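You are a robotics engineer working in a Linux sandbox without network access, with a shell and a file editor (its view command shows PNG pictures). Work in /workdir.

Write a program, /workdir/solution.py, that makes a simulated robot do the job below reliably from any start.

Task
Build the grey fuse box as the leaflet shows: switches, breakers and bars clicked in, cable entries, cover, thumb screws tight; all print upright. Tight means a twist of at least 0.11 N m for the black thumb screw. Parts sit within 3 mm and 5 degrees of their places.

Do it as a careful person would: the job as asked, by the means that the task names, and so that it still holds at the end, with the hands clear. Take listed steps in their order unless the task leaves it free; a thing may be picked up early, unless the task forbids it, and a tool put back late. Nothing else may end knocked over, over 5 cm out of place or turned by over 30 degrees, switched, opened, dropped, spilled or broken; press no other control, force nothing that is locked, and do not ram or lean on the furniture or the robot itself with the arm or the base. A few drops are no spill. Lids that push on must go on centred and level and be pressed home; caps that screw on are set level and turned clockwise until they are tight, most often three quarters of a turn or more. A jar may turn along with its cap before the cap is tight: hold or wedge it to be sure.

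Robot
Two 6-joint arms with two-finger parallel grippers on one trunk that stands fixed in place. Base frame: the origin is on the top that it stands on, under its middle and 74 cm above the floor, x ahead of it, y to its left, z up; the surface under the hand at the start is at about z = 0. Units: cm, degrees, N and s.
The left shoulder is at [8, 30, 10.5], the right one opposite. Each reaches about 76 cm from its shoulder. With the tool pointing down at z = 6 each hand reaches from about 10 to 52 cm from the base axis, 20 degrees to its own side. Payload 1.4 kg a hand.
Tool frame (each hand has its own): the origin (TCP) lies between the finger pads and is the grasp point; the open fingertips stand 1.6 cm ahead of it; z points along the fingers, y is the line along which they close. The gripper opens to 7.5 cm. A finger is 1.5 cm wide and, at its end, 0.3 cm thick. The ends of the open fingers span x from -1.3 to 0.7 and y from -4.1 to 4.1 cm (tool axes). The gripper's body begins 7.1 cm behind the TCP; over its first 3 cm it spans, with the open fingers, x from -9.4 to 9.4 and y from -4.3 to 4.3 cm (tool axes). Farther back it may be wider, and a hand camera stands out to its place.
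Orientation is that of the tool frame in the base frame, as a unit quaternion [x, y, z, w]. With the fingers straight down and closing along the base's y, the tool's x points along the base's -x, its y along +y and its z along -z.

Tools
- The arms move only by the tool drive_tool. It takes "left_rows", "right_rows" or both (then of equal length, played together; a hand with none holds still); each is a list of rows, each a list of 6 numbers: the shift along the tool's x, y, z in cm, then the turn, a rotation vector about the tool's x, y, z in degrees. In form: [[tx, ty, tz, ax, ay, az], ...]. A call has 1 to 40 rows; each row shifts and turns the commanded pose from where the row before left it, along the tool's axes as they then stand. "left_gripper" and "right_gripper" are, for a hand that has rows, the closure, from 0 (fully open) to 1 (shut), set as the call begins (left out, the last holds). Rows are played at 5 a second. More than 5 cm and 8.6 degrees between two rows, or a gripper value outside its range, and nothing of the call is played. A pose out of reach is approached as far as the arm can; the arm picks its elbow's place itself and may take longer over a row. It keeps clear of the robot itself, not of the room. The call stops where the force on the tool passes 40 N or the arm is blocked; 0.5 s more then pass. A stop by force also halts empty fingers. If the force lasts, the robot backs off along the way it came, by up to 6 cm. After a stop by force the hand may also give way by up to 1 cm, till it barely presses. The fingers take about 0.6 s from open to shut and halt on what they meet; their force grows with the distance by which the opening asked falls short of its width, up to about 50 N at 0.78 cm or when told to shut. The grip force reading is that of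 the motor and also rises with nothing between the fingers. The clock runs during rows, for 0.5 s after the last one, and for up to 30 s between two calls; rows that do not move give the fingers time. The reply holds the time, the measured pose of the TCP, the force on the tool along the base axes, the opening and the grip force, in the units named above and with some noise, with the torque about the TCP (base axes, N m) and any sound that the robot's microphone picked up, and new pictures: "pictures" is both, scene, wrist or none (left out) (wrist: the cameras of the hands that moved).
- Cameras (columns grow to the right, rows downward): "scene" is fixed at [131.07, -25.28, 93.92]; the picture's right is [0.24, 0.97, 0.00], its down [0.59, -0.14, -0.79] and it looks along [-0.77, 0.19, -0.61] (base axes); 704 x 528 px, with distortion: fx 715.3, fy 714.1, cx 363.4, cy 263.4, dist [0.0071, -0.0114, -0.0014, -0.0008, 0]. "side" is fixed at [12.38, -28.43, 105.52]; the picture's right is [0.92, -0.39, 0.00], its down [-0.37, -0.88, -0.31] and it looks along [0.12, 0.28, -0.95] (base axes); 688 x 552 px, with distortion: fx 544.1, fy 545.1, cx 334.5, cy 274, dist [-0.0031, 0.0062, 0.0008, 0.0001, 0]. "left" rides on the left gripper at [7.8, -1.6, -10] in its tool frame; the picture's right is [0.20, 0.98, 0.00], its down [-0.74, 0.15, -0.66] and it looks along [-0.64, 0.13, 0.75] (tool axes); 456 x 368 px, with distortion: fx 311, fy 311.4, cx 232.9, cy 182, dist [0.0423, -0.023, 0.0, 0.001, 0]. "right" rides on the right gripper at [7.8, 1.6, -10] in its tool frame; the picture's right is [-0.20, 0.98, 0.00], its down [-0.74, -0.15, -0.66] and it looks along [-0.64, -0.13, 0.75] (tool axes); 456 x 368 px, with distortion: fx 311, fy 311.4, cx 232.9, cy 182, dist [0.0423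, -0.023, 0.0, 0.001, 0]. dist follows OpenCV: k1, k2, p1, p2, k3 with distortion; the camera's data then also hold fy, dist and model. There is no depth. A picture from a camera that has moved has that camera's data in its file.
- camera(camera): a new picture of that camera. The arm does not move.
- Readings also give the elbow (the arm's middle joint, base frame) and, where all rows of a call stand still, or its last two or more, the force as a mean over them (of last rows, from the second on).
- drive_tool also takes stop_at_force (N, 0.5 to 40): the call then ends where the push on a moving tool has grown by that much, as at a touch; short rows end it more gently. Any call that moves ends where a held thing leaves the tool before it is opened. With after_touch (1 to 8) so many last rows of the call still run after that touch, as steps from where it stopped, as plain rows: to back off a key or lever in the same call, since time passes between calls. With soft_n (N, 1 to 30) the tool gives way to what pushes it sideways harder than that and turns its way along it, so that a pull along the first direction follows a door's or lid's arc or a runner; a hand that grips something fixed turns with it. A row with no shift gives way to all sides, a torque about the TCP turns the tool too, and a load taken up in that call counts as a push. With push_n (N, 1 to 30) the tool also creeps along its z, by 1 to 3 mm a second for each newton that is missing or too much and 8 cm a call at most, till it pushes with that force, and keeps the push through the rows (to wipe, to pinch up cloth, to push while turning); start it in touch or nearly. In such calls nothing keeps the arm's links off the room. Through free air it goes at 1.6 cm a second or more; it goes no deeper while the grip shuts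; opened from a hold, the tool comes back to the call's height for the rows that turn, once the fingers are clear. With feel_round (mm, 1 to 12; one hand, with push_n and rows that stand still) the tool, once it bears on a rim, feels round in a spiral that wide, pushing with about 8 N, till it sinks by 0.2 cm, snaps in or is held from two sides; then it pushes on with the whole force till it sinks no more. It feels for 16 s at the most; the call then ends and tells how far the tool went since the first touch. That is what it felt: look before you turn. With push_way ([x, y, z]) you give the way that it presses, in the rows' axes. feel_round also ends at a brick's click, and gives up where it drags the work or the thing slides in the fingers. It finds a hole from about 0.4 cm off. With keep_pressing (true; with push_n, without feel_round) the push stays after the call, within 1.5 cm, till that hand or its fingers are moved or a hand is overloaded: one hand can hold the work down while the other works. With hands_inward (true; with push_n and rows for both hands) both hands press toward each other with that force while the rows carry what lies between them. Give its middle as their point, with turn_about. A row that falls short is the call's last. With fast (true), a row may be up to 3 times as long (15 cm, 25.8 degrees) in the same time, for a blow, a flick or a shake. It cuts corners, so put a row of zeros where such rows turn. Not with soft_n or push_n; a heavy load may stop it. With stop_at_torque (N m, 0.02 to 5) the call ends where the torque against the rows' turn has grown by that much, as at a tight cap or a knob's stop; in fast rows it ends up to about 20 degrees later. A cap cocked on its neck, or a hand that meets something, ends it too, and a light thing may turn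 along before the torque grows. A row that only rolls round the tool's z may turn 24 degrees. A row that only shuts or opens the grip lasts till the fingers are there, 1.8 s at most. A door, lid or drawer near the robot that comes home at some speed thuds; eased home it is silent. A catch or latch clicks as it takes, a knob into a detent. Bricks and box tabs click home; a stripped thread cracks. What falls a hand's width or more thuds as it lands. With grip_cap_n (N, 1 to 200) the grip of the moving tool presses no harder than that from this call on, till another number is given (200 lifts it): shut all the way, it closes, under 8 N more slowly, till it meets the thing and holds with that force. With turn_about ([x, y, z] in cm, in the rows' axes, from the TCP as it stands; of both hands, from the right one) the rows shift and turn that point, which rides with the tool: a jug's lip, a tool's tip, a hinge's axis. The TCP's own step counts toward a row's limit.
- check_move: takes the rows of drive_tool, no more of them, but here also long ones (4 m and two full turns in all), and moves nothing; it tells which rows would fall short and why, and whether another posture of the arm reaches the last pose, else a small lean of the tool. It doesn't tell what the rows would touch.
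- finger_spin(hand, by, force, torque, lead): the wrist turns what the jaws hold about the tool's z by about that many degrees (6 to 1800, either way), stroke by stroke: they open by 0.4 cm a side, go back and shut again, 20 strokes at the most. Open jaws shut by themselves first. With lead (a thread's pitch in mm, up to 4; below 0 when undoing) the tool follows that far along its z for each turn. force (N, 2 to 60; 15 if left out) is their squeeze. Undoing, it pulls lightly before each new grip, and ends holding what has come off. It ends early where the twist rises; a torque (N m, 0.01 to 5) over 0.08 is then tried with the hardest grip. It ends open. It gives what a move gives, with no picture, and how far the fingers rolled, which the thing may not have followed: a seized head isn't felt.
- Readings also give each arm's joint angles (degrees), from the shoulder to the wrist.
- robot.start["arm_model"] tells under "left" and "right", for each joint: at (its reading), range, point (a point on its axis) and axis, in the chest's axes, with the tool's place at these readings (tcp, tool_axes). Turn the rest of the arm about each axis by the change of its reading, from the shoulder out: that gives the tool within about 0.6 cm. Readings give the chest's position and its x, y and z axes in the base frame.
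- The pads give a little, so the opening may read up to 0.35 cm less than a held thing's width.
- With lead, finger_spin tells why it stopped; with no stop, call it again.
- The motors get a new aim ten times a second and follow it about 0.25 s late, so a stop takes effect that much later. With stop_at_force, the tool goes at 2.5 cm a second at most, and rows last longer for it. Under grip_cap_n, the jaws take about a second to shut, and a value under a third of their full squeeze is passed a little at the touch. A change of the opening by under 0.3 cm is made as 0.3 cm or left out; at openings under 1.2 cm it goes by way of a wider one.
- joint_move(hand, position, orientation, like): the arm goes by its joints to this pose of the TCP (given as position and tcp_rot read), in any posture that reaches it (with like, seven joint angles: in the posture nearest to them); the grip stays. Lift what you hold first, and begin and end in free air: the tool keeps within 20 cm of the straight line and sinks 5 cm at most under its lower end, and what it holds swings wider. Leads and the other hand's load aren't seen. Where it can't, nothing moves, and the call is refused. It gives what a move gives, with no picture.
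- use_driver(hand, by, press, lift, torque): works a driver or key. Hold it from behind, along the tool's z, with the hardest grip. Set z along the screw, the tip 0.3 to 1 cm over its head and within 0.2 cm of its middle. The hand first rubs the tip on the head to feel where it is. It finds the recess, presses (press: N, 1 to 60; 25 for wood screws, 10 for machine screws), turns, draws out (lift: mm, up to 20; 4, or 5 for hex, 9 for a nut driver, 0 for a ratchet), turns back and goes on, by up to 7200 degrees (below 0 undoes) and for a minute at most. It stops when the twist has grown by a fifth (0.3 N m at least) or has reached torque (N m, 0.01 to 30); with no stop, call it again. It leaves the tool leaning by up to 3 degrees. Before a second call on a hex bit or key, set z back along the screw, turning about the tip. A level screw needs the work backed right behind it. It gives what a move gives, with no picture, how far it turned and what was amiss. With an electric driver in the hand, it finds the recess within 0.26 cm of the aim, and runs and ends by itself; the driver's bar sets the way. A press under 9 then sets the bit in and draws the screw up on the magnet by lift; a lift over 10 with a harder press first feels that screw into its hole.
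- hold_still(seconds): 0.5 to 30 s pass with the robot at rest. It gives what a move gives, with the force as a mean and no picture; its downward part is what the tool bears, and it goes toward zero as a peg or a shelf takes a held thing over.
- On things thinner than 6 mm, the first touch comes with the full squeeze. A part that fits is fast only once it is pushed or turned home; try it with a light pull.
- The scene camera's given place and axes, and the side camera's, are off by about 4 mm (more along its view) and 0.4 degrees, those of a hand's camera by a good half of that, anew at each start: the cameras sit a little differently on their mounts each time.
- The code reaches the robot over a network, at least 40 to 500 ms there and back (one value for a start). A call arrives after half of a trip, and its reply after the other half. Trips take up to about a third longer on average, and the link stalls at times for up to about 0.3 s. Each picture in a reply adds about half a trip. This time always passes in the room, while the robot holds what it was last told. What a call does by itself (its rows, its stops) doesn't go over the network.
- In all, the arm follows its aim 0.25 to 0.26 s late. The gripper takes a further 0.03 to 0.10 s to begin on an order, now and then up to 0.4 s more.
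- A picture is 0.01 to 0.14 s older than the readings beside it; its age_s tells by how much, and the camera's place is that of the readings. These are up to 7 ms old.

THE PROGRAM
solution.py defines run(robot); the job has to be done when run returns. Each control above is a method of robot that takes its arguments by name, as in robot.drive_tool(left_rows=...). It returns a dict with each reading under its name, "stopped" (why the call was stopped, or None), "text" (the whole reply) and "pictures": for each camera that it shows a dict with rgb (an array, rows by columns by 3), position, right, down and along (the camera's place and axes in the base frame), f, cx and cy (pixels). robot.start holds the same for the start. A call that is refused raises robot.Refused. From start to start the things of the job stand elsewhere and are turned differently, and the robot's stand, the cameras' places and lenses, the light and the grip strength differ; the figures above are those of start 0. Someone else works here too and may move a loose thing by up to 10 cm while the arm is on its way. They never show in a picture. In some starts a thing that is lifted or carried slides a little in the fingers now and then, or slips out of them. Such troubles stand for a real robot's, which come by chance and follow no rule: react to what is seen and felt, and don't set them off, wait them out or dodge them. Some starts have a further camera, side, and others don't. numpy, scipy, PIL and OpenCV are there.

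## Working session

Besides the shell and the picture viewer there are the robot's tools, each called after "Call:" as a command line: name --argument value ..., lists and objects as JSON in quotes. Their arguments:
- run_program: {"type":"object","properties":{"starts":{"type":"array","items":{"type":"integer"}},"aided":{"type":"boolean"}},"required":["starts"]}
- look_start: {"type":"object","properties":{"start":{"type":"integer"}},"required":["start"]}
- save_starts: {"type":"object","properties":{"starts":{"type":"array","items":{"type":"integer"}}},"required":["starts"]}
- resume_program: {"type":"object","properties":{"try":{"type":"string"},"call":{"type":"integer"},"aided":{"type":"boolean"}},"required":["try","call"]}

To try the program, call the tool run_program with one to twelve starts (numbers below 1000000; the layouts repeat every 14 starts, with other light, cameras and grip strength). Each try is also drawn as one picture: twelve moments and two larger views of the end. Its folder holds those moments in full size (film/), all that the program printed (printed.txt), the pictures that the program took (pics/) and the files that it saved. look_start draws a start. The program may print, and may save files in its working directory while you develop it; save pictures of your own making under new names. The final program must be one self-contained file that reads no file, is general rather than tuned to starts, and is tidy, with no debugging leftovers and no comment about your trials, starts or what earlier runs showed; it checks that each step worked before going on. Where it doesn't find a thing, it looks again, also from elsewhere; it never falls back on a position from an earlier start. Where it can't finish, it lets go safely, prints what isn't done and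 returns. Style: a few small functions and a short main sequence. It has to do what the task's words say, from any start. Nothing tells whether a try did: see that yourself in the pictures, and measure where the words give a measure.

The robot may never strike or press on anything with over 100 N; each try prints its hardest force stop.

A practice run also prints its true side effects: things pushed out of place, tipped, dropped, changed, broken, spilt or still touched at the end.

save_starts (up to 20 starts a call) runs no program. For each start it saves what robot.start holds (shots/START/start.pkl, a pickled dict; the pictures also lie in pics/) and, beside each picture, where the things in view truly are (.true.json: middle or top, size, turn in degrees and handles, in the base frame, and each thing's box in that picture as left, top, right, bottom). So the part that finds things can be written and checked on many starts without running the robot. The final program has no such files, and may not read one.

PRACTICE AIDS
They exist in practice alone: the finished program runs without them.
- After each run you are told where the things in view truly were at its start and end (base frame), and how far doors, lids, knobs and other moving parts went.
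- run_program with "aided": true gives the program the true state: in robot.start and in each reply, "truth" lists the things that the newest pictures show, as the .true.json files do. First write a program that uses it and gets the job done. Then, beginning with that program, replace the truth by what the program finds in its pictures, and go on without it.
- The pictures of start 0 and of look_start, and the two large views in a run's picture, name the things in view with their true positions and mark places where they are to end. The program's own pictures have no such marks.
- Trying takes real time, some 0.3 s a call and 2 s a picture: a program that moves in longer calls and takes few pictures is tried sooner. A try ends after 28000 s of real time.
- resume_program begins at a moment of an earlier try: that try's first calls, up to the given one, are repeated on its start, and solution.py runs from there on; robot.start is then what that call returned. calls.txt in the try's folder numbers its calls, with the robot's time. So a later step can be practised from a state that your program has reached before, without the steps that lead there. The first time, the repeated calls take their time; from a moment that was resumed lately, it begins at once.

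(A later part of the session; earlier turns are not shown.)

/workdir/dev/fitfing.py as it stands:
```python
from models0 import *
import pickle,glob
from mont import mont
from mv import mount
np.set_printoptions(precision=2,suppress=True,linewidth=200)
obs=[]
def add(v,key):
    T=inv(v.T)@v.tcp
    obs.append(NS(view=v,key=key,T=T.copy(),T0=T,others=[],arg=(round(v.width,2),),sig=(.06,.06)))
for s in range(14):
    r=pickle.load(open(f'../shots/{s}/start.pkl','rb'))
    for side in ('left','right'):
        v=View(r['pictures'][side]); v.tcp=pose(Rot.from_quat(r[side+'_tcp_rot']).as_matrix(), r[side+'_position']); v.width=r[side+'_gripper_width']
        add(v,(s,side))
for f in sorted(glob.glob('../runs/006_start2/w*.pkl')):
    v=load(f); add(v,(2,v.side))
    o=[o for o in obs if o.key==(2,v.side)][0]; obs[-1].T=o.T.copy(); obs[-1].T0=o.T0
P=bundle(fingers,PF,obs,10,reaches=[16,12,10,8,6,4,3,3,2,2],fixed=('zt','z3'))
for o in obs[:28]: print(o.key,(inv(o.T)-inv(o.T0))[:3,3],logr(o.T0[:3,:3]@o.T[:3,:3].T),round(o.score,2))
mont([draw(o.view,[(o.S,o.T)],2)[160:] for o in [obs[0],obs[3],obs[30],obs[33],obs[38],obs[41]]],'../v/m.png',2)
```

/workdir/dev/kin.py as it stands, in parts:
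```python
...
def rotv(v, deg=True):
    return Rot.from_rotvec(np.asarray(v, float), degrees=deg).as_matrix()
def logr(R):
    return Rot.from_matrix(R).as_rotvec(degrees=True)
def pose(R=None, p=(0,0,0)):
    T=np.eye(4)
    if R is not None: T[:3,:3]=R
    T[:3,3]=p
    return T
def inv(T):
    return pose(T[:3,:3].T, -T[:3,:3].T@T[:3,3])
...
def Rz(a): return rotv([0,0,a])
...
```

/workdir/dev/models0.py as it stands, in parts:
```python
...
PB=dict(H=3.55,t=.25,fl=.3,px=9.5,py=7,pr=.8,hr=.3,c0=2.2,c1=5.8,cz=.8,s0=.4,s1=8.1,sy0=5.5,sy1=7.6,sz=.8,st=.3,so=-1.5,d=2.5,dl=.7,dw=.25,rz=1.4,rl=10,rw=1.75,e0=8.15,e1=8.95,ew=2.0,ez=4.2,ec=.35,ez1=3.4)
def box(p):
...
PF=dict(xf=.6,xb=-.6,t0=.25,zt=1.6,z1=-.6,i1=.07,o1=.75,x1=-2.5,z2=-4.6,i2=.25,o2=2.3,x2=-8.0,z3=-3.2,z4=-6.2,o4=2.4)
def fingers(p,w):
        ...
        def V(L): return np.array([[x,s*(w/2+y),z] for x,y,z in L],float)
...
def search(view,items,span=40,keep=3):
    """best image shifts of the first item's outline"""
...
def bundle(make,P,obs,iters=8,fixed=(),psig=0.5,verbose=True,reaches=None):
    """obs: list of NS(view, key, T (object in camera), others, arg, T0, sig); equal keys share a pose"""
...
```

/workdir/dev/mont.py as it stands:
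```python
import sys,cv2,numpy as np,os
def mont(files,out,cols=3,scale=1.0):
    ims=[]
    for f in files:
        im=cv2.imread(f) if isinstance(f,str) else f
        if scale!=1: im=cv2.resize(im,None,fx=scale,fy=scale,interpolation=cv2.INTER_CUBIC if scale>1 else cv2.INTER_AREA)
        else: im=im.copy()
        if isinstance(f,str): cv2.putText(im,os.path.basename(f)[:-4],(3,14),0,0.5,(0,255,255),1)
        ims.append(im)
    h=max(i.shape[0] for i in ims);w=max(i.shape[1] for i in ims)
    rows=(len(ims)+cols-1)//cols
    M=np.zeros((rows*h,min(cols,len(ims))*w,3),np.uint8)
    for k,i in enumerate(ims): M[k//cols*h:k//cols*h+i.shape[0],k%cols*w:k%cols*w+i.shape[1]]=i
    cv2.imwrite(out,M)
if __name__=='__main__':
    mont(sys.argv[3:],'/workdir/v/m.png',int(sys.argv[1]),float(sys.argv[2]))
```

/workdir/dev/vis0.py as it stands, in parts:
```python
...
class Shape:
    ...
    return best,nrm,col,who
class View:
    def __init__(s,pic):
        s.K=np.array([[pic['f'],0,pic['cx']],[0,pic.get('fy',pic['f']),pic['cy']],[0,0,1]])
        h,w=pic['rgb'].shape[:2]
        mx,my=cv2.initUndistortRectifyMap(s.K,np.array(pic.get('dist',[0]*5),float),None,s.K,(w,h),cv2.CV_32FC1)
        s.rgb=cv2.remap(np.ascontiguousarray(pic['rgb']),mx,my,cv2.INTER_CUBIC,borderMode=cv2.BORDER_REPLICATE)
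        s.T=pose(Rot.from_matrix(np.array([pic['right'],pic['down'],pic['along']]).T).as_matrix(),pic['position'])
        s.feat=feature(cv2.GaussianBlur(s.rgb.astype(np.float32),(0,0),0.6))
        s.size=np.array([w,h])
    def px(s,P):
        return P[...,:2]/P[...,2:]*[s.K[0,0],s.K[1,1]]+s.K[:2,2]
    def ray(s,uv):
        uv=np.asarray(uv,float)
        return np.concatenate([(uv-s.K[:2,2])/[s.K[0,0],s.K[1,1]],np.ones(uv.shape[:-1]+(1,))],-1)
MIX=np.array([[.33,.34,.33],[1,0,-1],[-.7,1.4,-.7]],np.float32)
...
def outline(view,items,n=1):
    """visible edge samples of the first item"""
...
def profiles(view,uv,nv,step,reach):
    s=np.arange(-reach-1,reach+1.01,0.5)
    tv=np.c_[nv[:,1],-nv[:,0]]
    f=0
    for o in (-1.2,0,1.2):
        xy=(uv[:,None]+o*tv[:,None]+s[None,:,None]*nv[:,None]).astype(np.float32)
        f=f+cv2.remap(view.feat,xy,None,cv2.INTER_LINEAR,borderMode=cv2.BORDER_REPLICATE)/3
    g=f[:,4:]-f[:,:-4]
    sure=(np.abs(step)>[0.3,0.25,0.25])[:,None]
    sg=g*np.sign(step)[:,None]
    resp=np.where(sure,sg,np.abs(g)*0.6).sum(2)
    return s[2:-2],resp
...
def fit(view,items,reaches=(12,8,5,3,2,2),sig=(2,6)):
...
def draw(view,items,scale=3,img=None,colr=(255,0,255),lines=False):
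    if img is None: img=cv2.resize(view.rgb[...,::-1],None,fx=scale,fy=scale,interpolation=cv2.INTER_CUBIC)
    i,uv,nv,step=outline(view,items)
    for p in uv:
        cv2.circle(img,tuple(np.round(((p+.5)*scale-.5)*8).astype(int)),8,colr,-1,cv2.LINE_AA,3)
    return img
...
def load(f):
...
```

View /workdir/v/m.png

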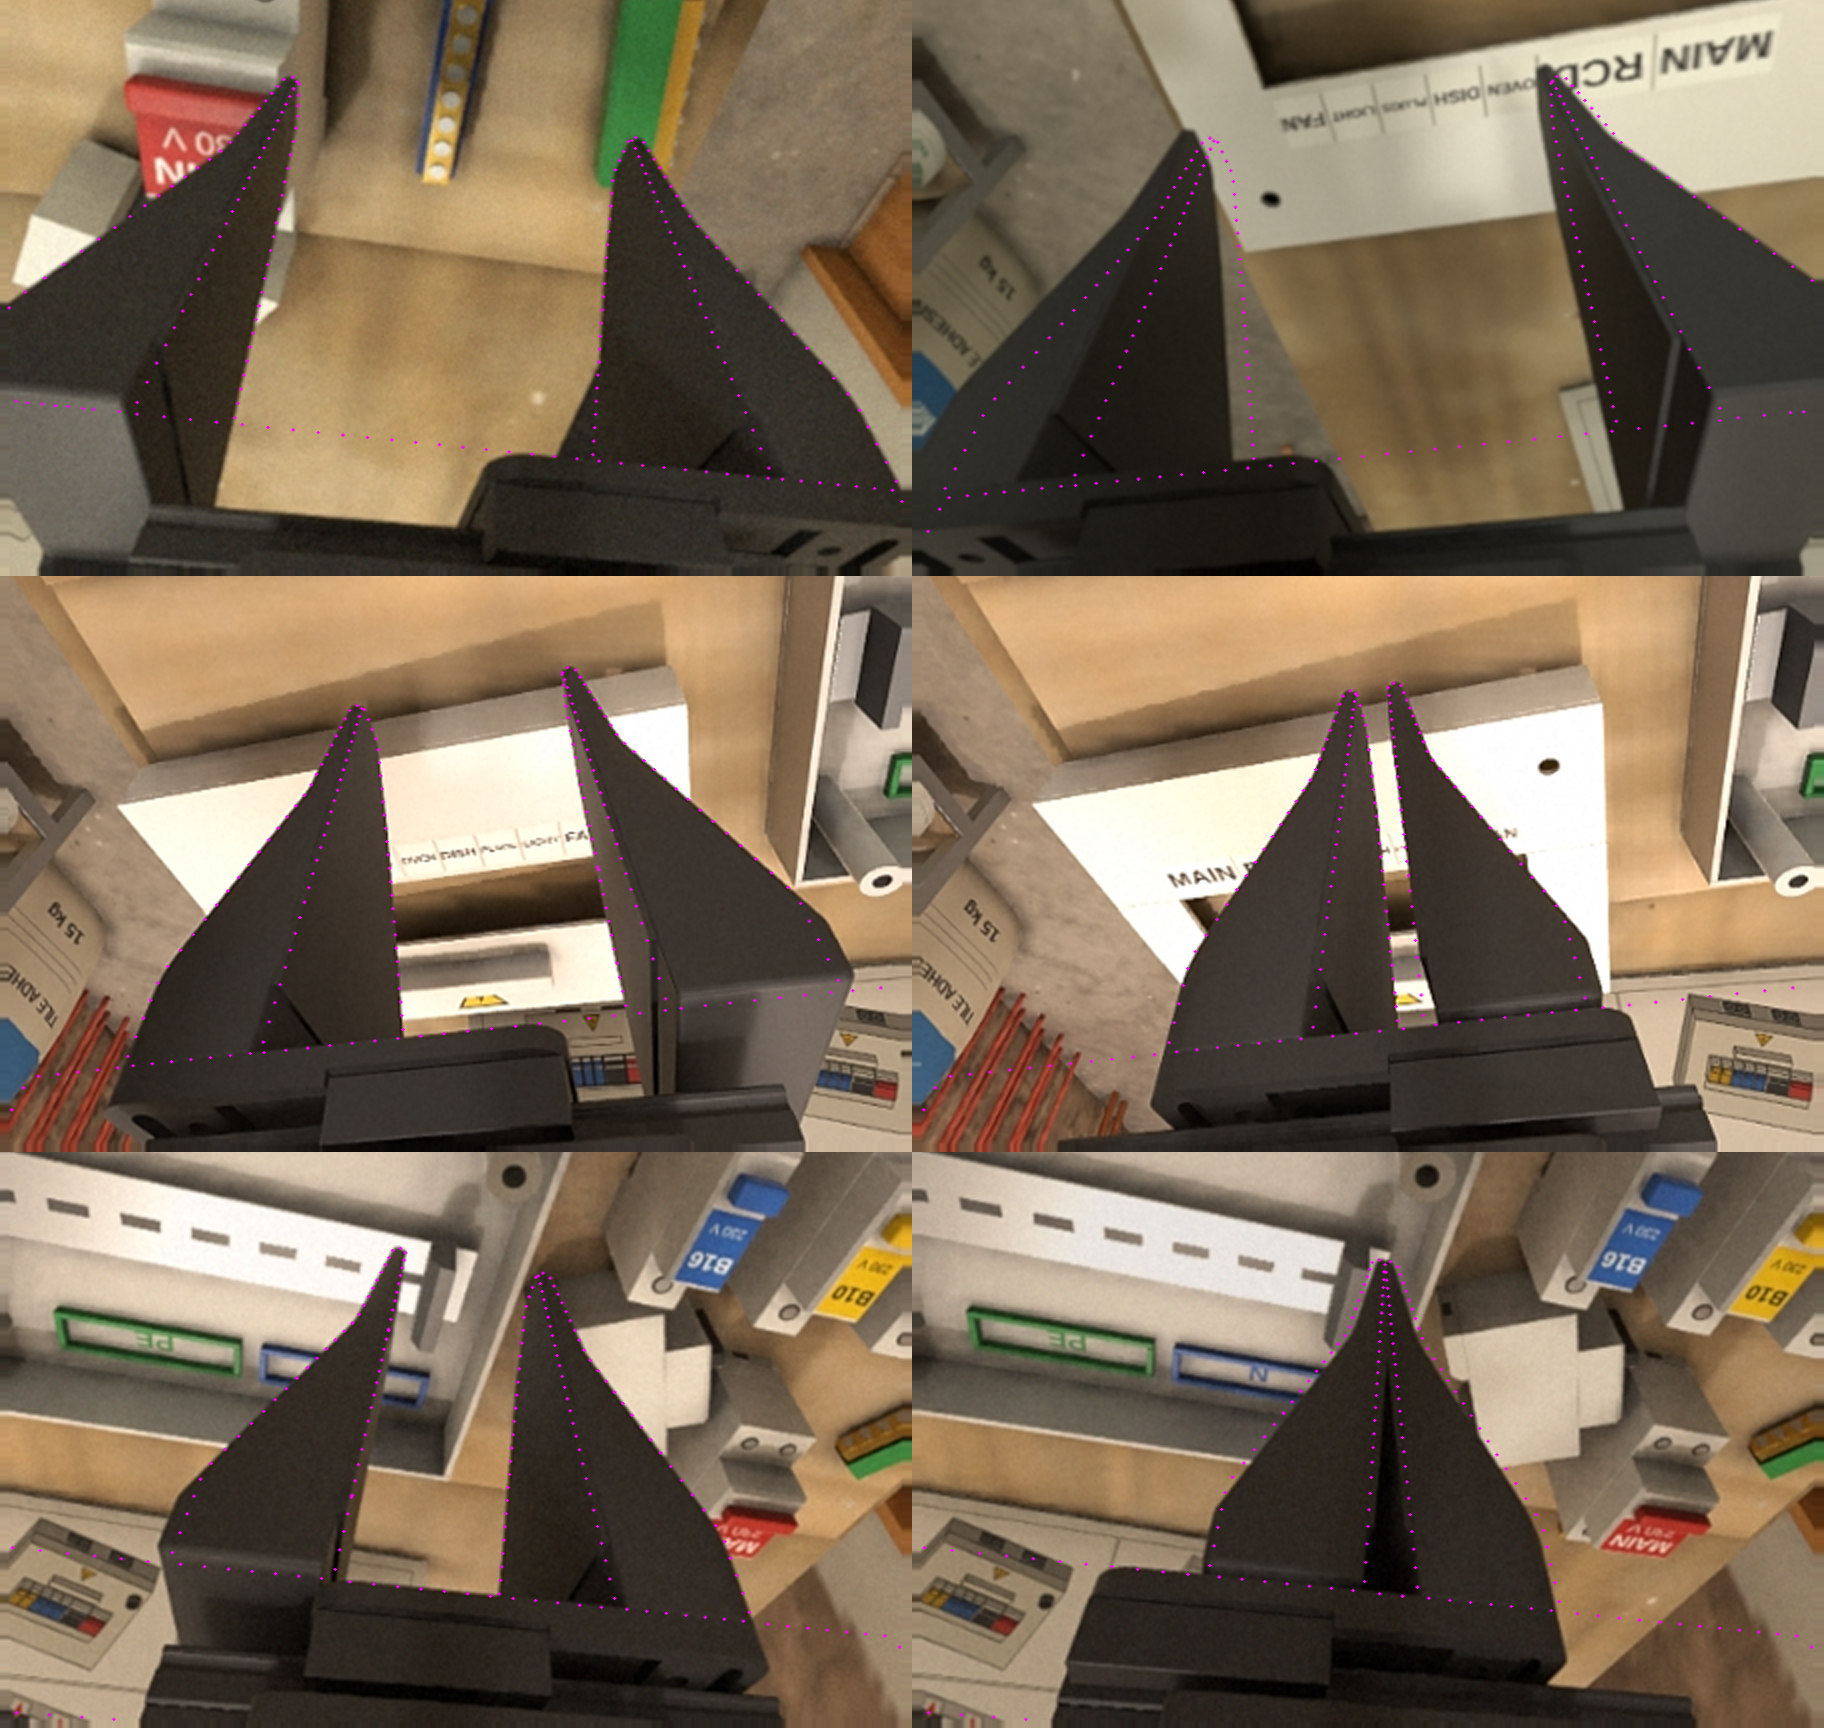

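```bash
cd /workdir/dev; python3 - <<'EOF'
s=open('vis0.py').read()
s=s.replace("        s.size=np.array([w,h])","        s.size=np.array([w,h]); s.soft=cv2.GaussianBlur((255*(s.rgb/255.)**GAM[0]).astype(np.float32),(0,0),0.5)")
s=s.replace("f=f+cv2.remap(view.feat,","f=f+cv2.remap(view.soft,")
s=s.replace("    g=f[:,4:]-f[:,:-4]\n","    g=((f[:,4:]-f[:,:-4])/(f.mean(1,keepdims=True)+25))@MIX.T\n")
s=s.replace("class View:","GAM=[1.0]\nclass View:")
open('vis0.py','w').write(s)
s=open('fitfing.py').read()
s=s.replace("sig=(.06,.06)","sig=(.3,.3)").replace("10,reaches=[16,12,10,8,6,4,3,3,2,2]","14,reaches=[30,24,20,16,12,10,8,6,4,3,3,2,2,2]").replace("bundle(fingers,PF,","bundle(fingers,{**PF,'xf': 0.62, 'xb': -0.51, 'z1': -1.11, 'x1': -3.02, 'z2': -4.94, 'x2': -6.31},")
s=s.replace("for o in obs[:28]: print(o.key,(inv(o.T)-inv(o.T0))[:3,3],logr(o.T0[:3,:3]@o.T[:3,:3].T),round(o.score,2))","E=np.array([np.r_[(inv(o.T)-inv(o.T0))[:3,3],logr(o.T0[:3,:3]@o.T[:3,:3].T),o.score] for o in obs[:28]]); print(E[::2].mean(0),E[::2].std(0),E[1::2].mean(0),E[1::2].std(0),E[:,-1])")
open('fitfing.py','w').write(s)
EOF
python3 fitfing.py
cat > fitbox.py <<'EOF'
from models0 import *
import pickle,glob
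from mont import mont
np.set_printoptions(precision=2,suppress=True,linewidth=200)
PF.update({'xf': 0.62, 'xb': -0.51, 'z1': -1.11, 'x1': -3.02, 'z2': -4.94, 'x2': -6.31})
FING=Shape(fingers(PF,7.0))
FING=Shape([(V+np.sign(V[:,1:2])*[0,1,0]*(np.abs(V[:,1:2])-3.5>.24)*.55+[0,0,.2],c) for V,c in fingers(PF,7.0)])
def truth(v,name): return [t for t in v.r['truth'] if name in t['name']]
def tpose(t): return pose(Rz(t['yaw']),np.array(t['centre'])-[0,0,t['size'][2]/2])
def allviews():
    for f in sorted(glob.glob('../runs/00[45]_start*/s*.pkl')):
        if f.endswith('000.pkl'): continue
        v=load(f); v.start=f.split('/')[2]; v.fing=(FING,inv(v.T)@v.tcp); yield v
def init(v,S,W,others=(),sig=(3,8)):
    T=inv(v.T)@W; best=(None,0,0)
    for rz in (-4,0,4):
        c=T[:3,:3]@S.pts.mean(0)+T[:3,3]; R=rotv(c/np.linalg.norm(c)*rz)
        for sc,T1 in search(v,[(S,pose(R)@T),v.fing,*others],44,2):
            r=fit(v,[(S,T1),v.fing,*others],sig=sig)
            if r[1]>best[1]: best=r
    return best
if __name__=='__main__':
    S=Shape(box(PB)); obs=[]
    for v in allviews():
        W=tpose(truth(v,'grey fuse box')[0])
        if len(outline(v,[(S,inv(v.T)@W),v.fing])[0])<600: continue
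        T,sc,n=init(v,S,W)
        E=W@inv(T)@inv(v.T)
        tcp=(E@v.tcp)[:3,3]-v.tcp[:3,3]
        print(v.f[8:],v.side,round(sc,2),n,'tcp err',tcp,'rot',logr(E[:3,:3]),'q',v.q)
        if sc>.35: obs.append(NS(view=v,key=v.f,T=T,T0=T.copy(),others=[v.fing],arg=(),sig=(3,8),W=W))
    P=bundle(box,PB,obs,8)
    pickle.dump([(o.view.f,o.view.side,o.view.q,o.view.T,o.view.tcp,o.W,o.T,o.score) for o in obs],open('boxobs.pkl','wb'))
    mont([draw(o.view,[(o.S,o.T),o.view.fing],2)[:480] for o in obs[::len(obs)//6][:6]],'../v/m.png',2)
EOF
time python3 fitbox.py
```

```text
rms 0.21161878255816424 score 0.5259754221354213 42 {'xf': 0.59, 'xb': -0.6, 't0': 0.28, 'zt': 1.6, 'z1': -1.1, 'i1': 0.07, 'o1': 0.76, 'x1': -3.17, 'z2': -4.76, 'i2': 0.29, 'o2': 2.29, 'x2': -6.17, 'z3': -3.2, 'z4': -6.15, 'o4': 2.36}
[-0.03 -0.09  0.11 -0.   -0.    0.02  0.53] [0.19 0.15 0.22 0.05 0.04 0.05 0.03] [-0.06  0.13  0.04  0.03  0.04 -0.    0.59] [0.24 0.13 0.17 0.05 0.03 0.07 0.03] [0.53 0.57 0.53 0.59 0.53 0.55 0.55 0.6  0.54 0.58 0.54 0.56 0.53 0.53 0.53 0.56 0.46 0.61 0.51 0.61 0.52 0.63 0.47 0.63 0.53 0.56 0.61 0.65]
004_start0/s001.pkl right 0.51 1239 tcp err [-0.57  1.69  0.  ] rot [ 3.7  -1.72 -1.81] q [ 42.8  24.3  64.6  82.9  84.1 -36.4]
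004_start0/s002.pkl right 0.57 1508 tcp err [-1.11  2.05  0.54] rot [ 3.32 -2.74 -1.52] q [46.9  8.1 89.1 63.2 90.6  1.7]
004_start0/s003.pkl right 0.61 1586 tcp err [-1.11  2.38  0.47] rot [ 3.48 -2.45 -1.51] q [48.5  8.3 71.3 85.1 91.   3.4]
004_start0/s004.pkl right 0.59 1107 tcp err [-1.19  2.1  -0.53] rot [ 3.28 -2.87 -2.17] q [55.  31.4 63.6 85.5 90.3  0.4]
004_start0/s005.pkl right 0.61 1306 tcp err [-0.94  2.12 -0.37] rot [ 3.41 -3.28 -1.86] q [51.1 29.3 66.7 84.1 90.2 45.5]
004_start0/s007.pkl right 0.6 707 tcp err [-0.21  0.59  0.56] rot [ 0.42 -5.43 -1.64] q [  0.5   5.9  85.7  84.3  81.2 -66. ]
004_start0/s010.pkl left 0.47 1446 tcp err [ 0.94  1.49 -0.36] rot [ 2.83  4.98 -1.22] q [ 41.6  25.5  63.   83.6  83.9 -37.7]
005_start1/s001.pkl right 0.54 1296 tcp err [ 0.8   0.19 -0.01] rot [-2.36 -0.83 -1.27] q [52.4 21.8 68.5 78.5 99.8 41.3]
005_start1/s002.pkl right 0.54 1467 tcp err [0.3  0.3  0.02] rot [-2.79 -0.75 -1.  ] q [46.8 24.5 63.3 82.1 90.3  1.9]
005_start1/s003.pkl right 0.45 1345 tcp err [ 0.32  0.02 -0.12] rot [-2.32  0.75 -0.86] q [ 43.2  25.3  61.9  84.7  84.1 -36.4]
005_start1/s004.pkl right 0.51 900 tcp err [-0.07  0.4  -0.  ] rot [-2.17  2.74 -0.38] q [-12.2   2.9  87.8  85.4  70.7 -78.1]
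005_start1/s007.pkl right 0.5 983 tcp err [1.12 0.14 0.52] rot [-2.97  0.75 -0.48] q [48.1 21.2 81.3 85.8 84.7 32.7]
005_start1/s008.pkl right 0.47 985 tcp err [0.28 0.22 0.22] rot [-2.59 -1.98 -0.51] q [ 64.6  20.6  82.8  85.7  94.7 -29.9]
005_start1/s015.pkl left 0.61 1278 tcp err [-0.03 -0.27 -0.23] rot [-0.95  1.71  0.65] q [48.8 26.3 60.9 84.5 95.9 38.3]
005_start1/s016.pkl left 0.56 1450 tcp err [-0.33 -0.36 -0.21] rot [-0.5   1.3   0.52] q [45.6 24.  65.2 81.2 90.3  0.7]
005_start1/s017.pkl left 0.49 1296 tcp err [-0.42 -0.13 -0.22] rot [-0.81  1.06  0.72] q [ 42.1  25.8  61.6  84.5  84.1 -37.4]
005_start1/s018.pkl left 0.48 747 tcp err [ 0.84  0.61 -0.63] rot [-3.68  4.54  0.1 ] q [ 10.9  20.7  72.6  84.2  85.6 -59. ]
005_start1/s020.pkl left 0.49 1175 tcp err [-0.28 -0.   -0.12] rot [-1.61  0.48  0.92] q [ 18.   21.4  71.7  82.4  81.5 -61.9]
005_start2/s001.pkl right 0.63 1268 tcp err [ 0.47 -1.46 -0.37] rot [-3.35  3.55 -0.28] q [52.4 21.9 68.1 78.8 99.8 41.6]
005_start2/s002.pkl right 0.61 1559 tcp err [ 0.1  -1.29 -0.16] rot [-3.35  3.73 -0.29] q [46.9 23.8 64.3 81.5 90.4  2.1]
005_start2/s003.pkl right 0.51 1436 tcp err [ 0.47 -1.42 -0.46] rot [-2.21  5.64  0.05] q [ 43.   24.8  62.5  84.1  84.  -36.3]
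005_start2/s007.pkl right 0.69 736 tcp err [ 0.88 -1.54  0.1 ] rot [-3.84  2.2  -0.76] q [63.4 27.  73.9 82.8 87.2 35.3]
005_start2/s015.pkl left 0.62 1300 tcp err [-0.12  0.28  0.12] rot [0.29 0.89 2.54] q [48.7 27.4 59.6 85.1 96.  38.1]
005_start2/s016.pkl left 0.63 1448 tcp err [-0.36  0.27  0.19] rot [0.75 1.08 2.49] q [45.7 24.1 64.8 81.5 90.3  1. ]
005_start2/s017.pkl left 0.56 1405 tcp err [-0.46  0.47  0.16] rot [0.66 1.06 2.51] q [ 42.1  25.8  61.9  84.2  84.1 -37.3]
005_start2/s018.pkl left 0.55 637 tcp err [0.28 0.47 0.21] rot [-0.93  4.2   2.34] q [ 11.2  20.7  72.7  84.2  85.7 -58.8]
005_start2/s020.pkl left 0.52 1012 tcp err [-0.01  0.4   0.26] rot [-0.15  1.3   2.34] q [ 27.5  23.4  73.9  85.3  94.  -52.5]
005_start3/s001.pkl right 0.59 1443 tcp err [-0.1   0.83 -0.43] rot [ 0.11 -0.82 -0.08] q [61.8 23.1 66.7 78.9 99.7 41.1]
005_start3/s002.pkl right 0.56 1497 tcp err [-0.33  0.95 -0.35] rot [ 0.09 -0.96  0.04] q [56.4 25.3 62.2 82.4 90.5  2.3]
005_start3/s003.pkl right 0.53 1170 tcp err [-0.2   0.82 -0.52] rot [0.91 0.05 0.41] q [ 52.7  26.4  60.6  85.   84.4 -36.2]
005_start3/s010.pkl left 0.6 1523 tcp err [-0.07 -0.41  0.02] rot [-0.42 -2.24  0.99] q [ 56.   14.7  77.9  84.7 104.4  80.4]
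005_start3/s011.pkl left 0.6 1284 tcp err [-0.02 -0.47 -0.12] rot [ 0.18 -2.54  0.89] q [46.9 15.8 75.2 85.2 93.1 37. ]
005_start3/s012.pkl left 0.61 1371 tcp err [-0.08 -0.51 -0.09] rot [ 0.12 -2.51  0.89] q [45.6 14.8 76.4 84.1 90.3  0.6]
005_start3/s013.pkl left 0.57 1257 tcp err [-0.13 -0.59  0.01] rot [ 0.12 -2.31  0.92] q [ 44.   14.8  76.4  84.8  87.4 -35.6]
005_start3/s016.pkl left 0.52 1024 tcp err [0.26 0.09 0.76] rot [ 1.43 -0.18  1.32] q [ 19.5  13.2  82.5  84.2  90.  -55.4]Traceback (most recent call last):
  File "/workdir/dev/fitbox.py", line 25, in <module>
    W=tpose(truth(v,'grey fuse box')[0])
            ~~~~~~~~~~~~~~~~~~~~~~~~^^^
IndexError: list index out of range

real	0m27.305s
user	0m50.913s
sys	0m3.263s
```

View /workdir/v/m.png

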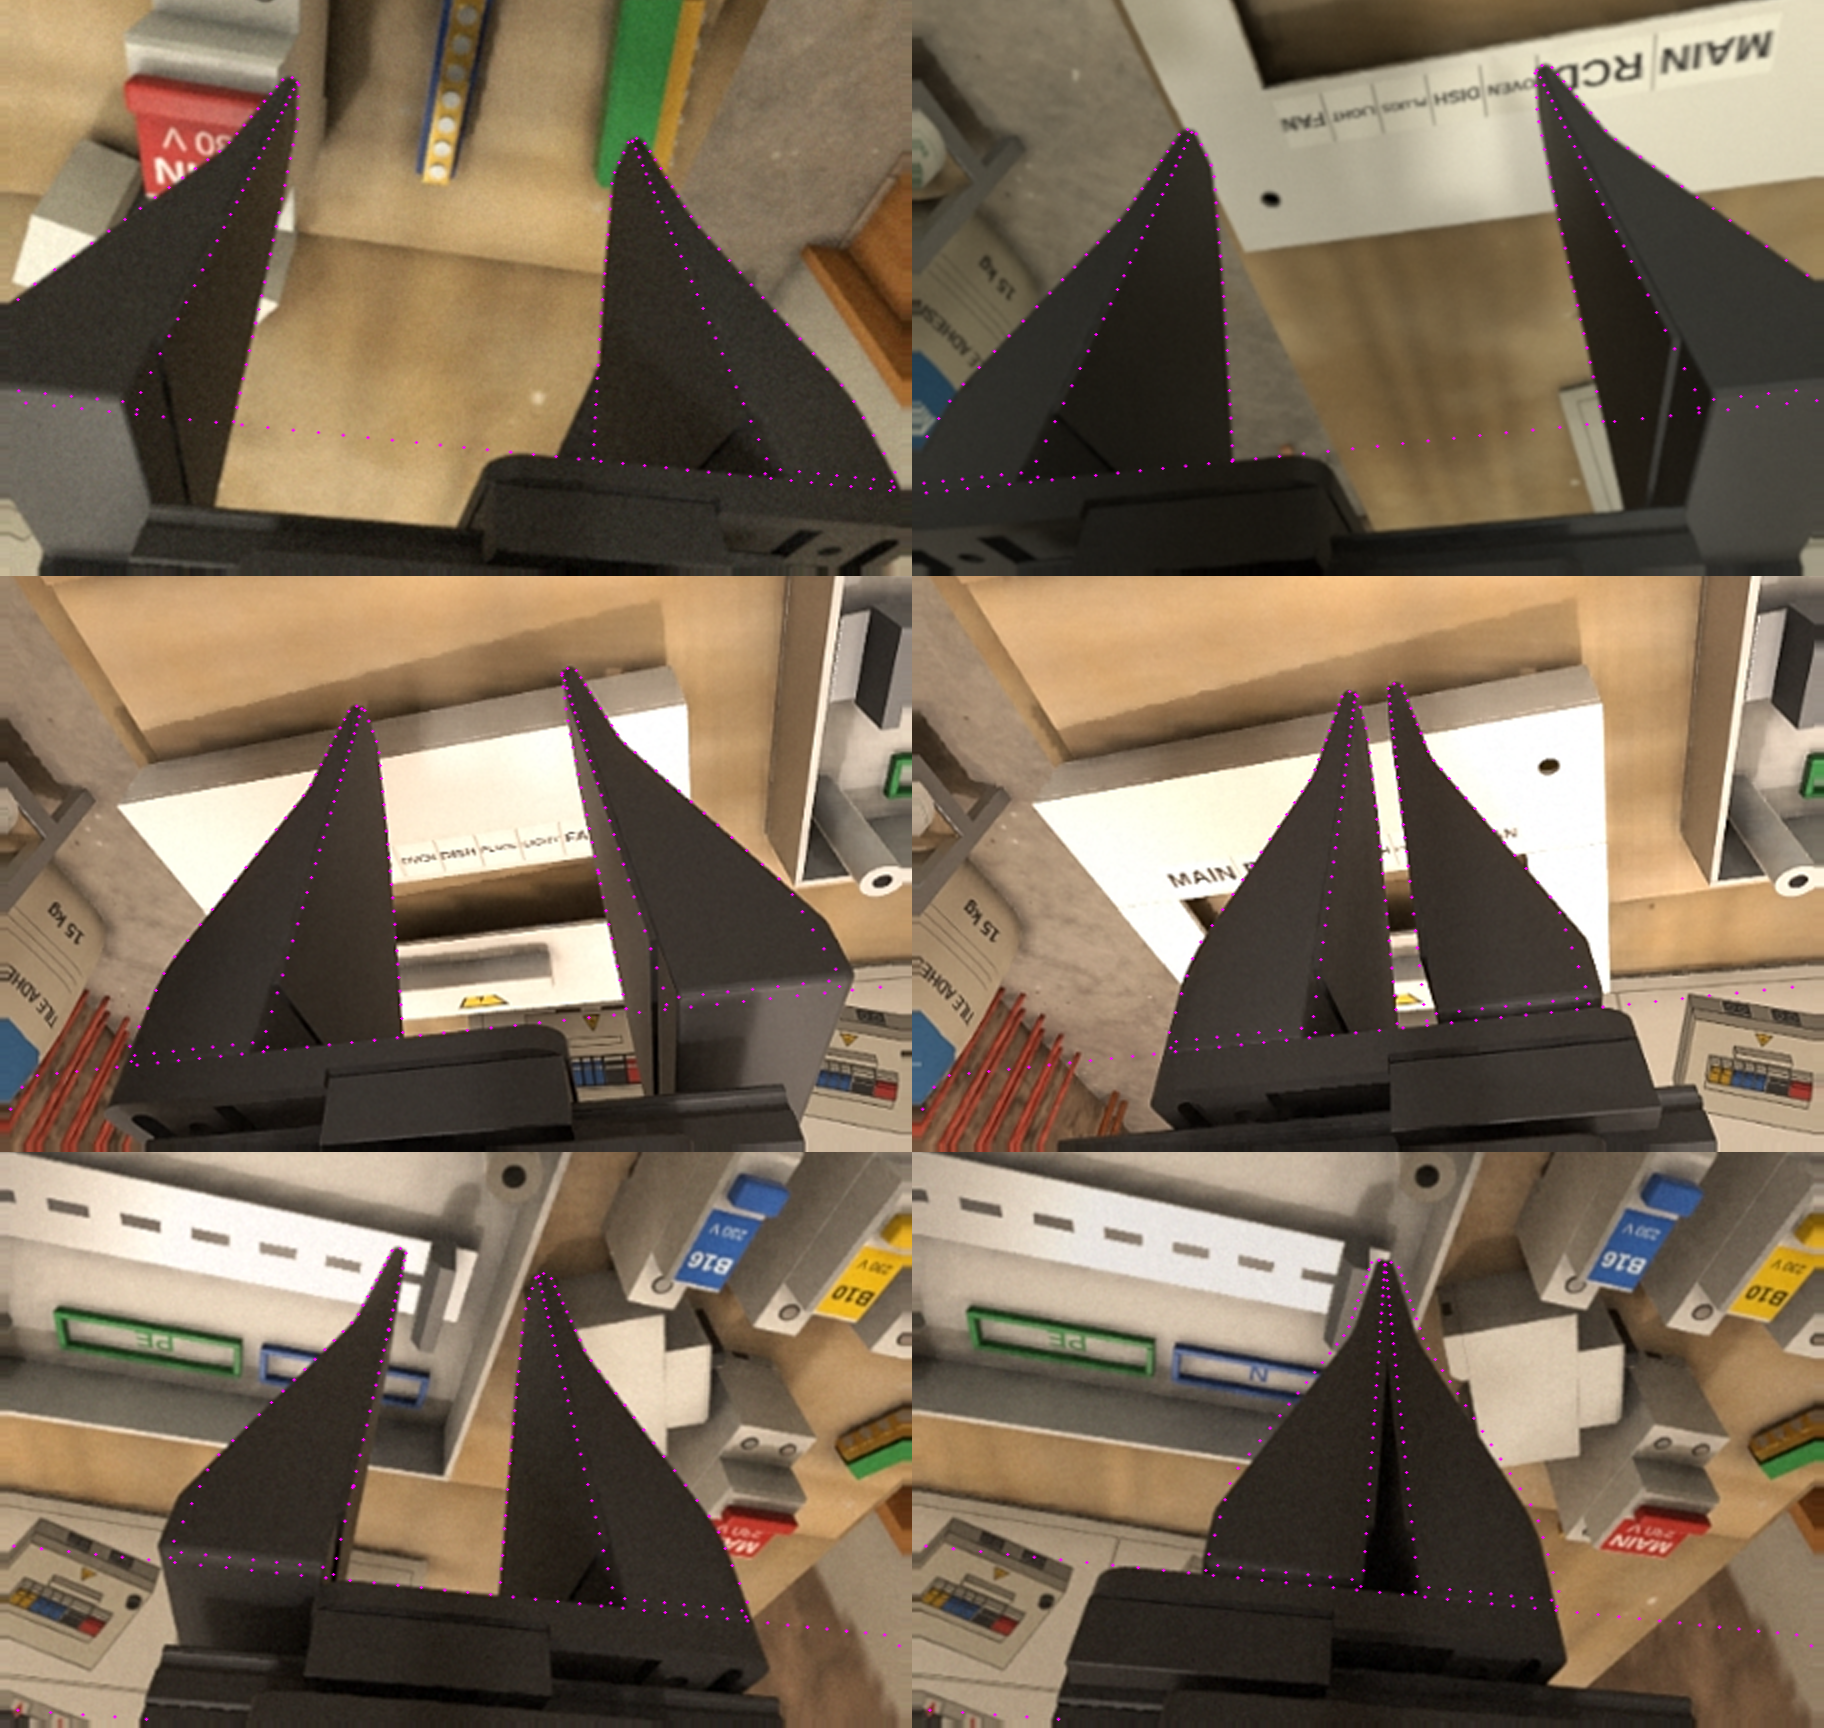

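```bash
cd /workdir/dev; python3 - <<'EOF'
s=open('fitbox.py').read()
s=s.replace("def truth(v,name): return [t for t in v.r['truth'] if name in t['name']]","""import json,functools
@functools.cache
def alltruth(s):
    T={}
    for f in glob.glob(f'/workdir/shots/{s}/pics/*.true.json'):
        for t in json.load(open(f))['things']: T[t['name'],tuple(t['centre'])]=t
    return list(T.values())
def truth(v,name): return [t for t in alltruth(int(v.start.split('start')[1])%14) if name in t['name']]""")
s=s.replace("        print(v.f[8:]","        if sc<.45: print(v.f[8:]")
s=s.replace("PF.update({'xf': 0.62, 'xb': -0.51, 'z1': -1.11, 'x1': -3.02, 'z2': -4.94, 'x2': -6.31})","PF.update({'xf': 0.59, 'xb': -0.6, 't0': 0.28, 'zt': 1.6, 'z1': -1.1, 'i1': 0.07, 'o1': 0.76, 'x1': -3.17, 'z2': -4.76, 'i2': 0.29, 'o2': 2.29, 'x2': -6.17, 'z3': -3.2, 'z4': -6.15, 'o4': 2.36})")
open('fitbox.py','w').write(s)
EOF
export OMP_NUM_THREADS=1 OPENBLAS_NUM_THREADS=1; time python3 fitbox.py
```

```text
005_start1/s003.pkl right 0.45 1344 tcp err [ 0.32  0.02 -0.12] rot [-2.32  0.75 -0.86] q [ 43.2  25.3  61.9  84.7  84.1 -36.4]
rms 0.2174782727728549 score 0.7216061738229567 62 {'H': 3.59, 't': 0.31, 'fl': 0.42, 'px': 9.5, 'py': 6.99, 'pr': 0.81, 'hr': 0.32, 'c0': 2.19, 'c1': 5.81, 'cz': 0.78, 's0': 0.45, 's1': 8.15, 'sy0': 5.65, 'sy1': 7.77, 'sz': 0.86, 'st': 0.26, 'so': -1.5, 'd': 2.5, 'dl': 0.69, 'dw': 0.24, 'rz': 1.4, 'rl': 9.99, 'rw': 1.76, 'e0': 8.16, 'e1': 9.08, 'ew': 1.98, 'ez': 3.95, 'ec': 0.33, 'ez1': 3.7}
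real	0m56.126s
user	0m49.134s
sys	0m7.267s
```

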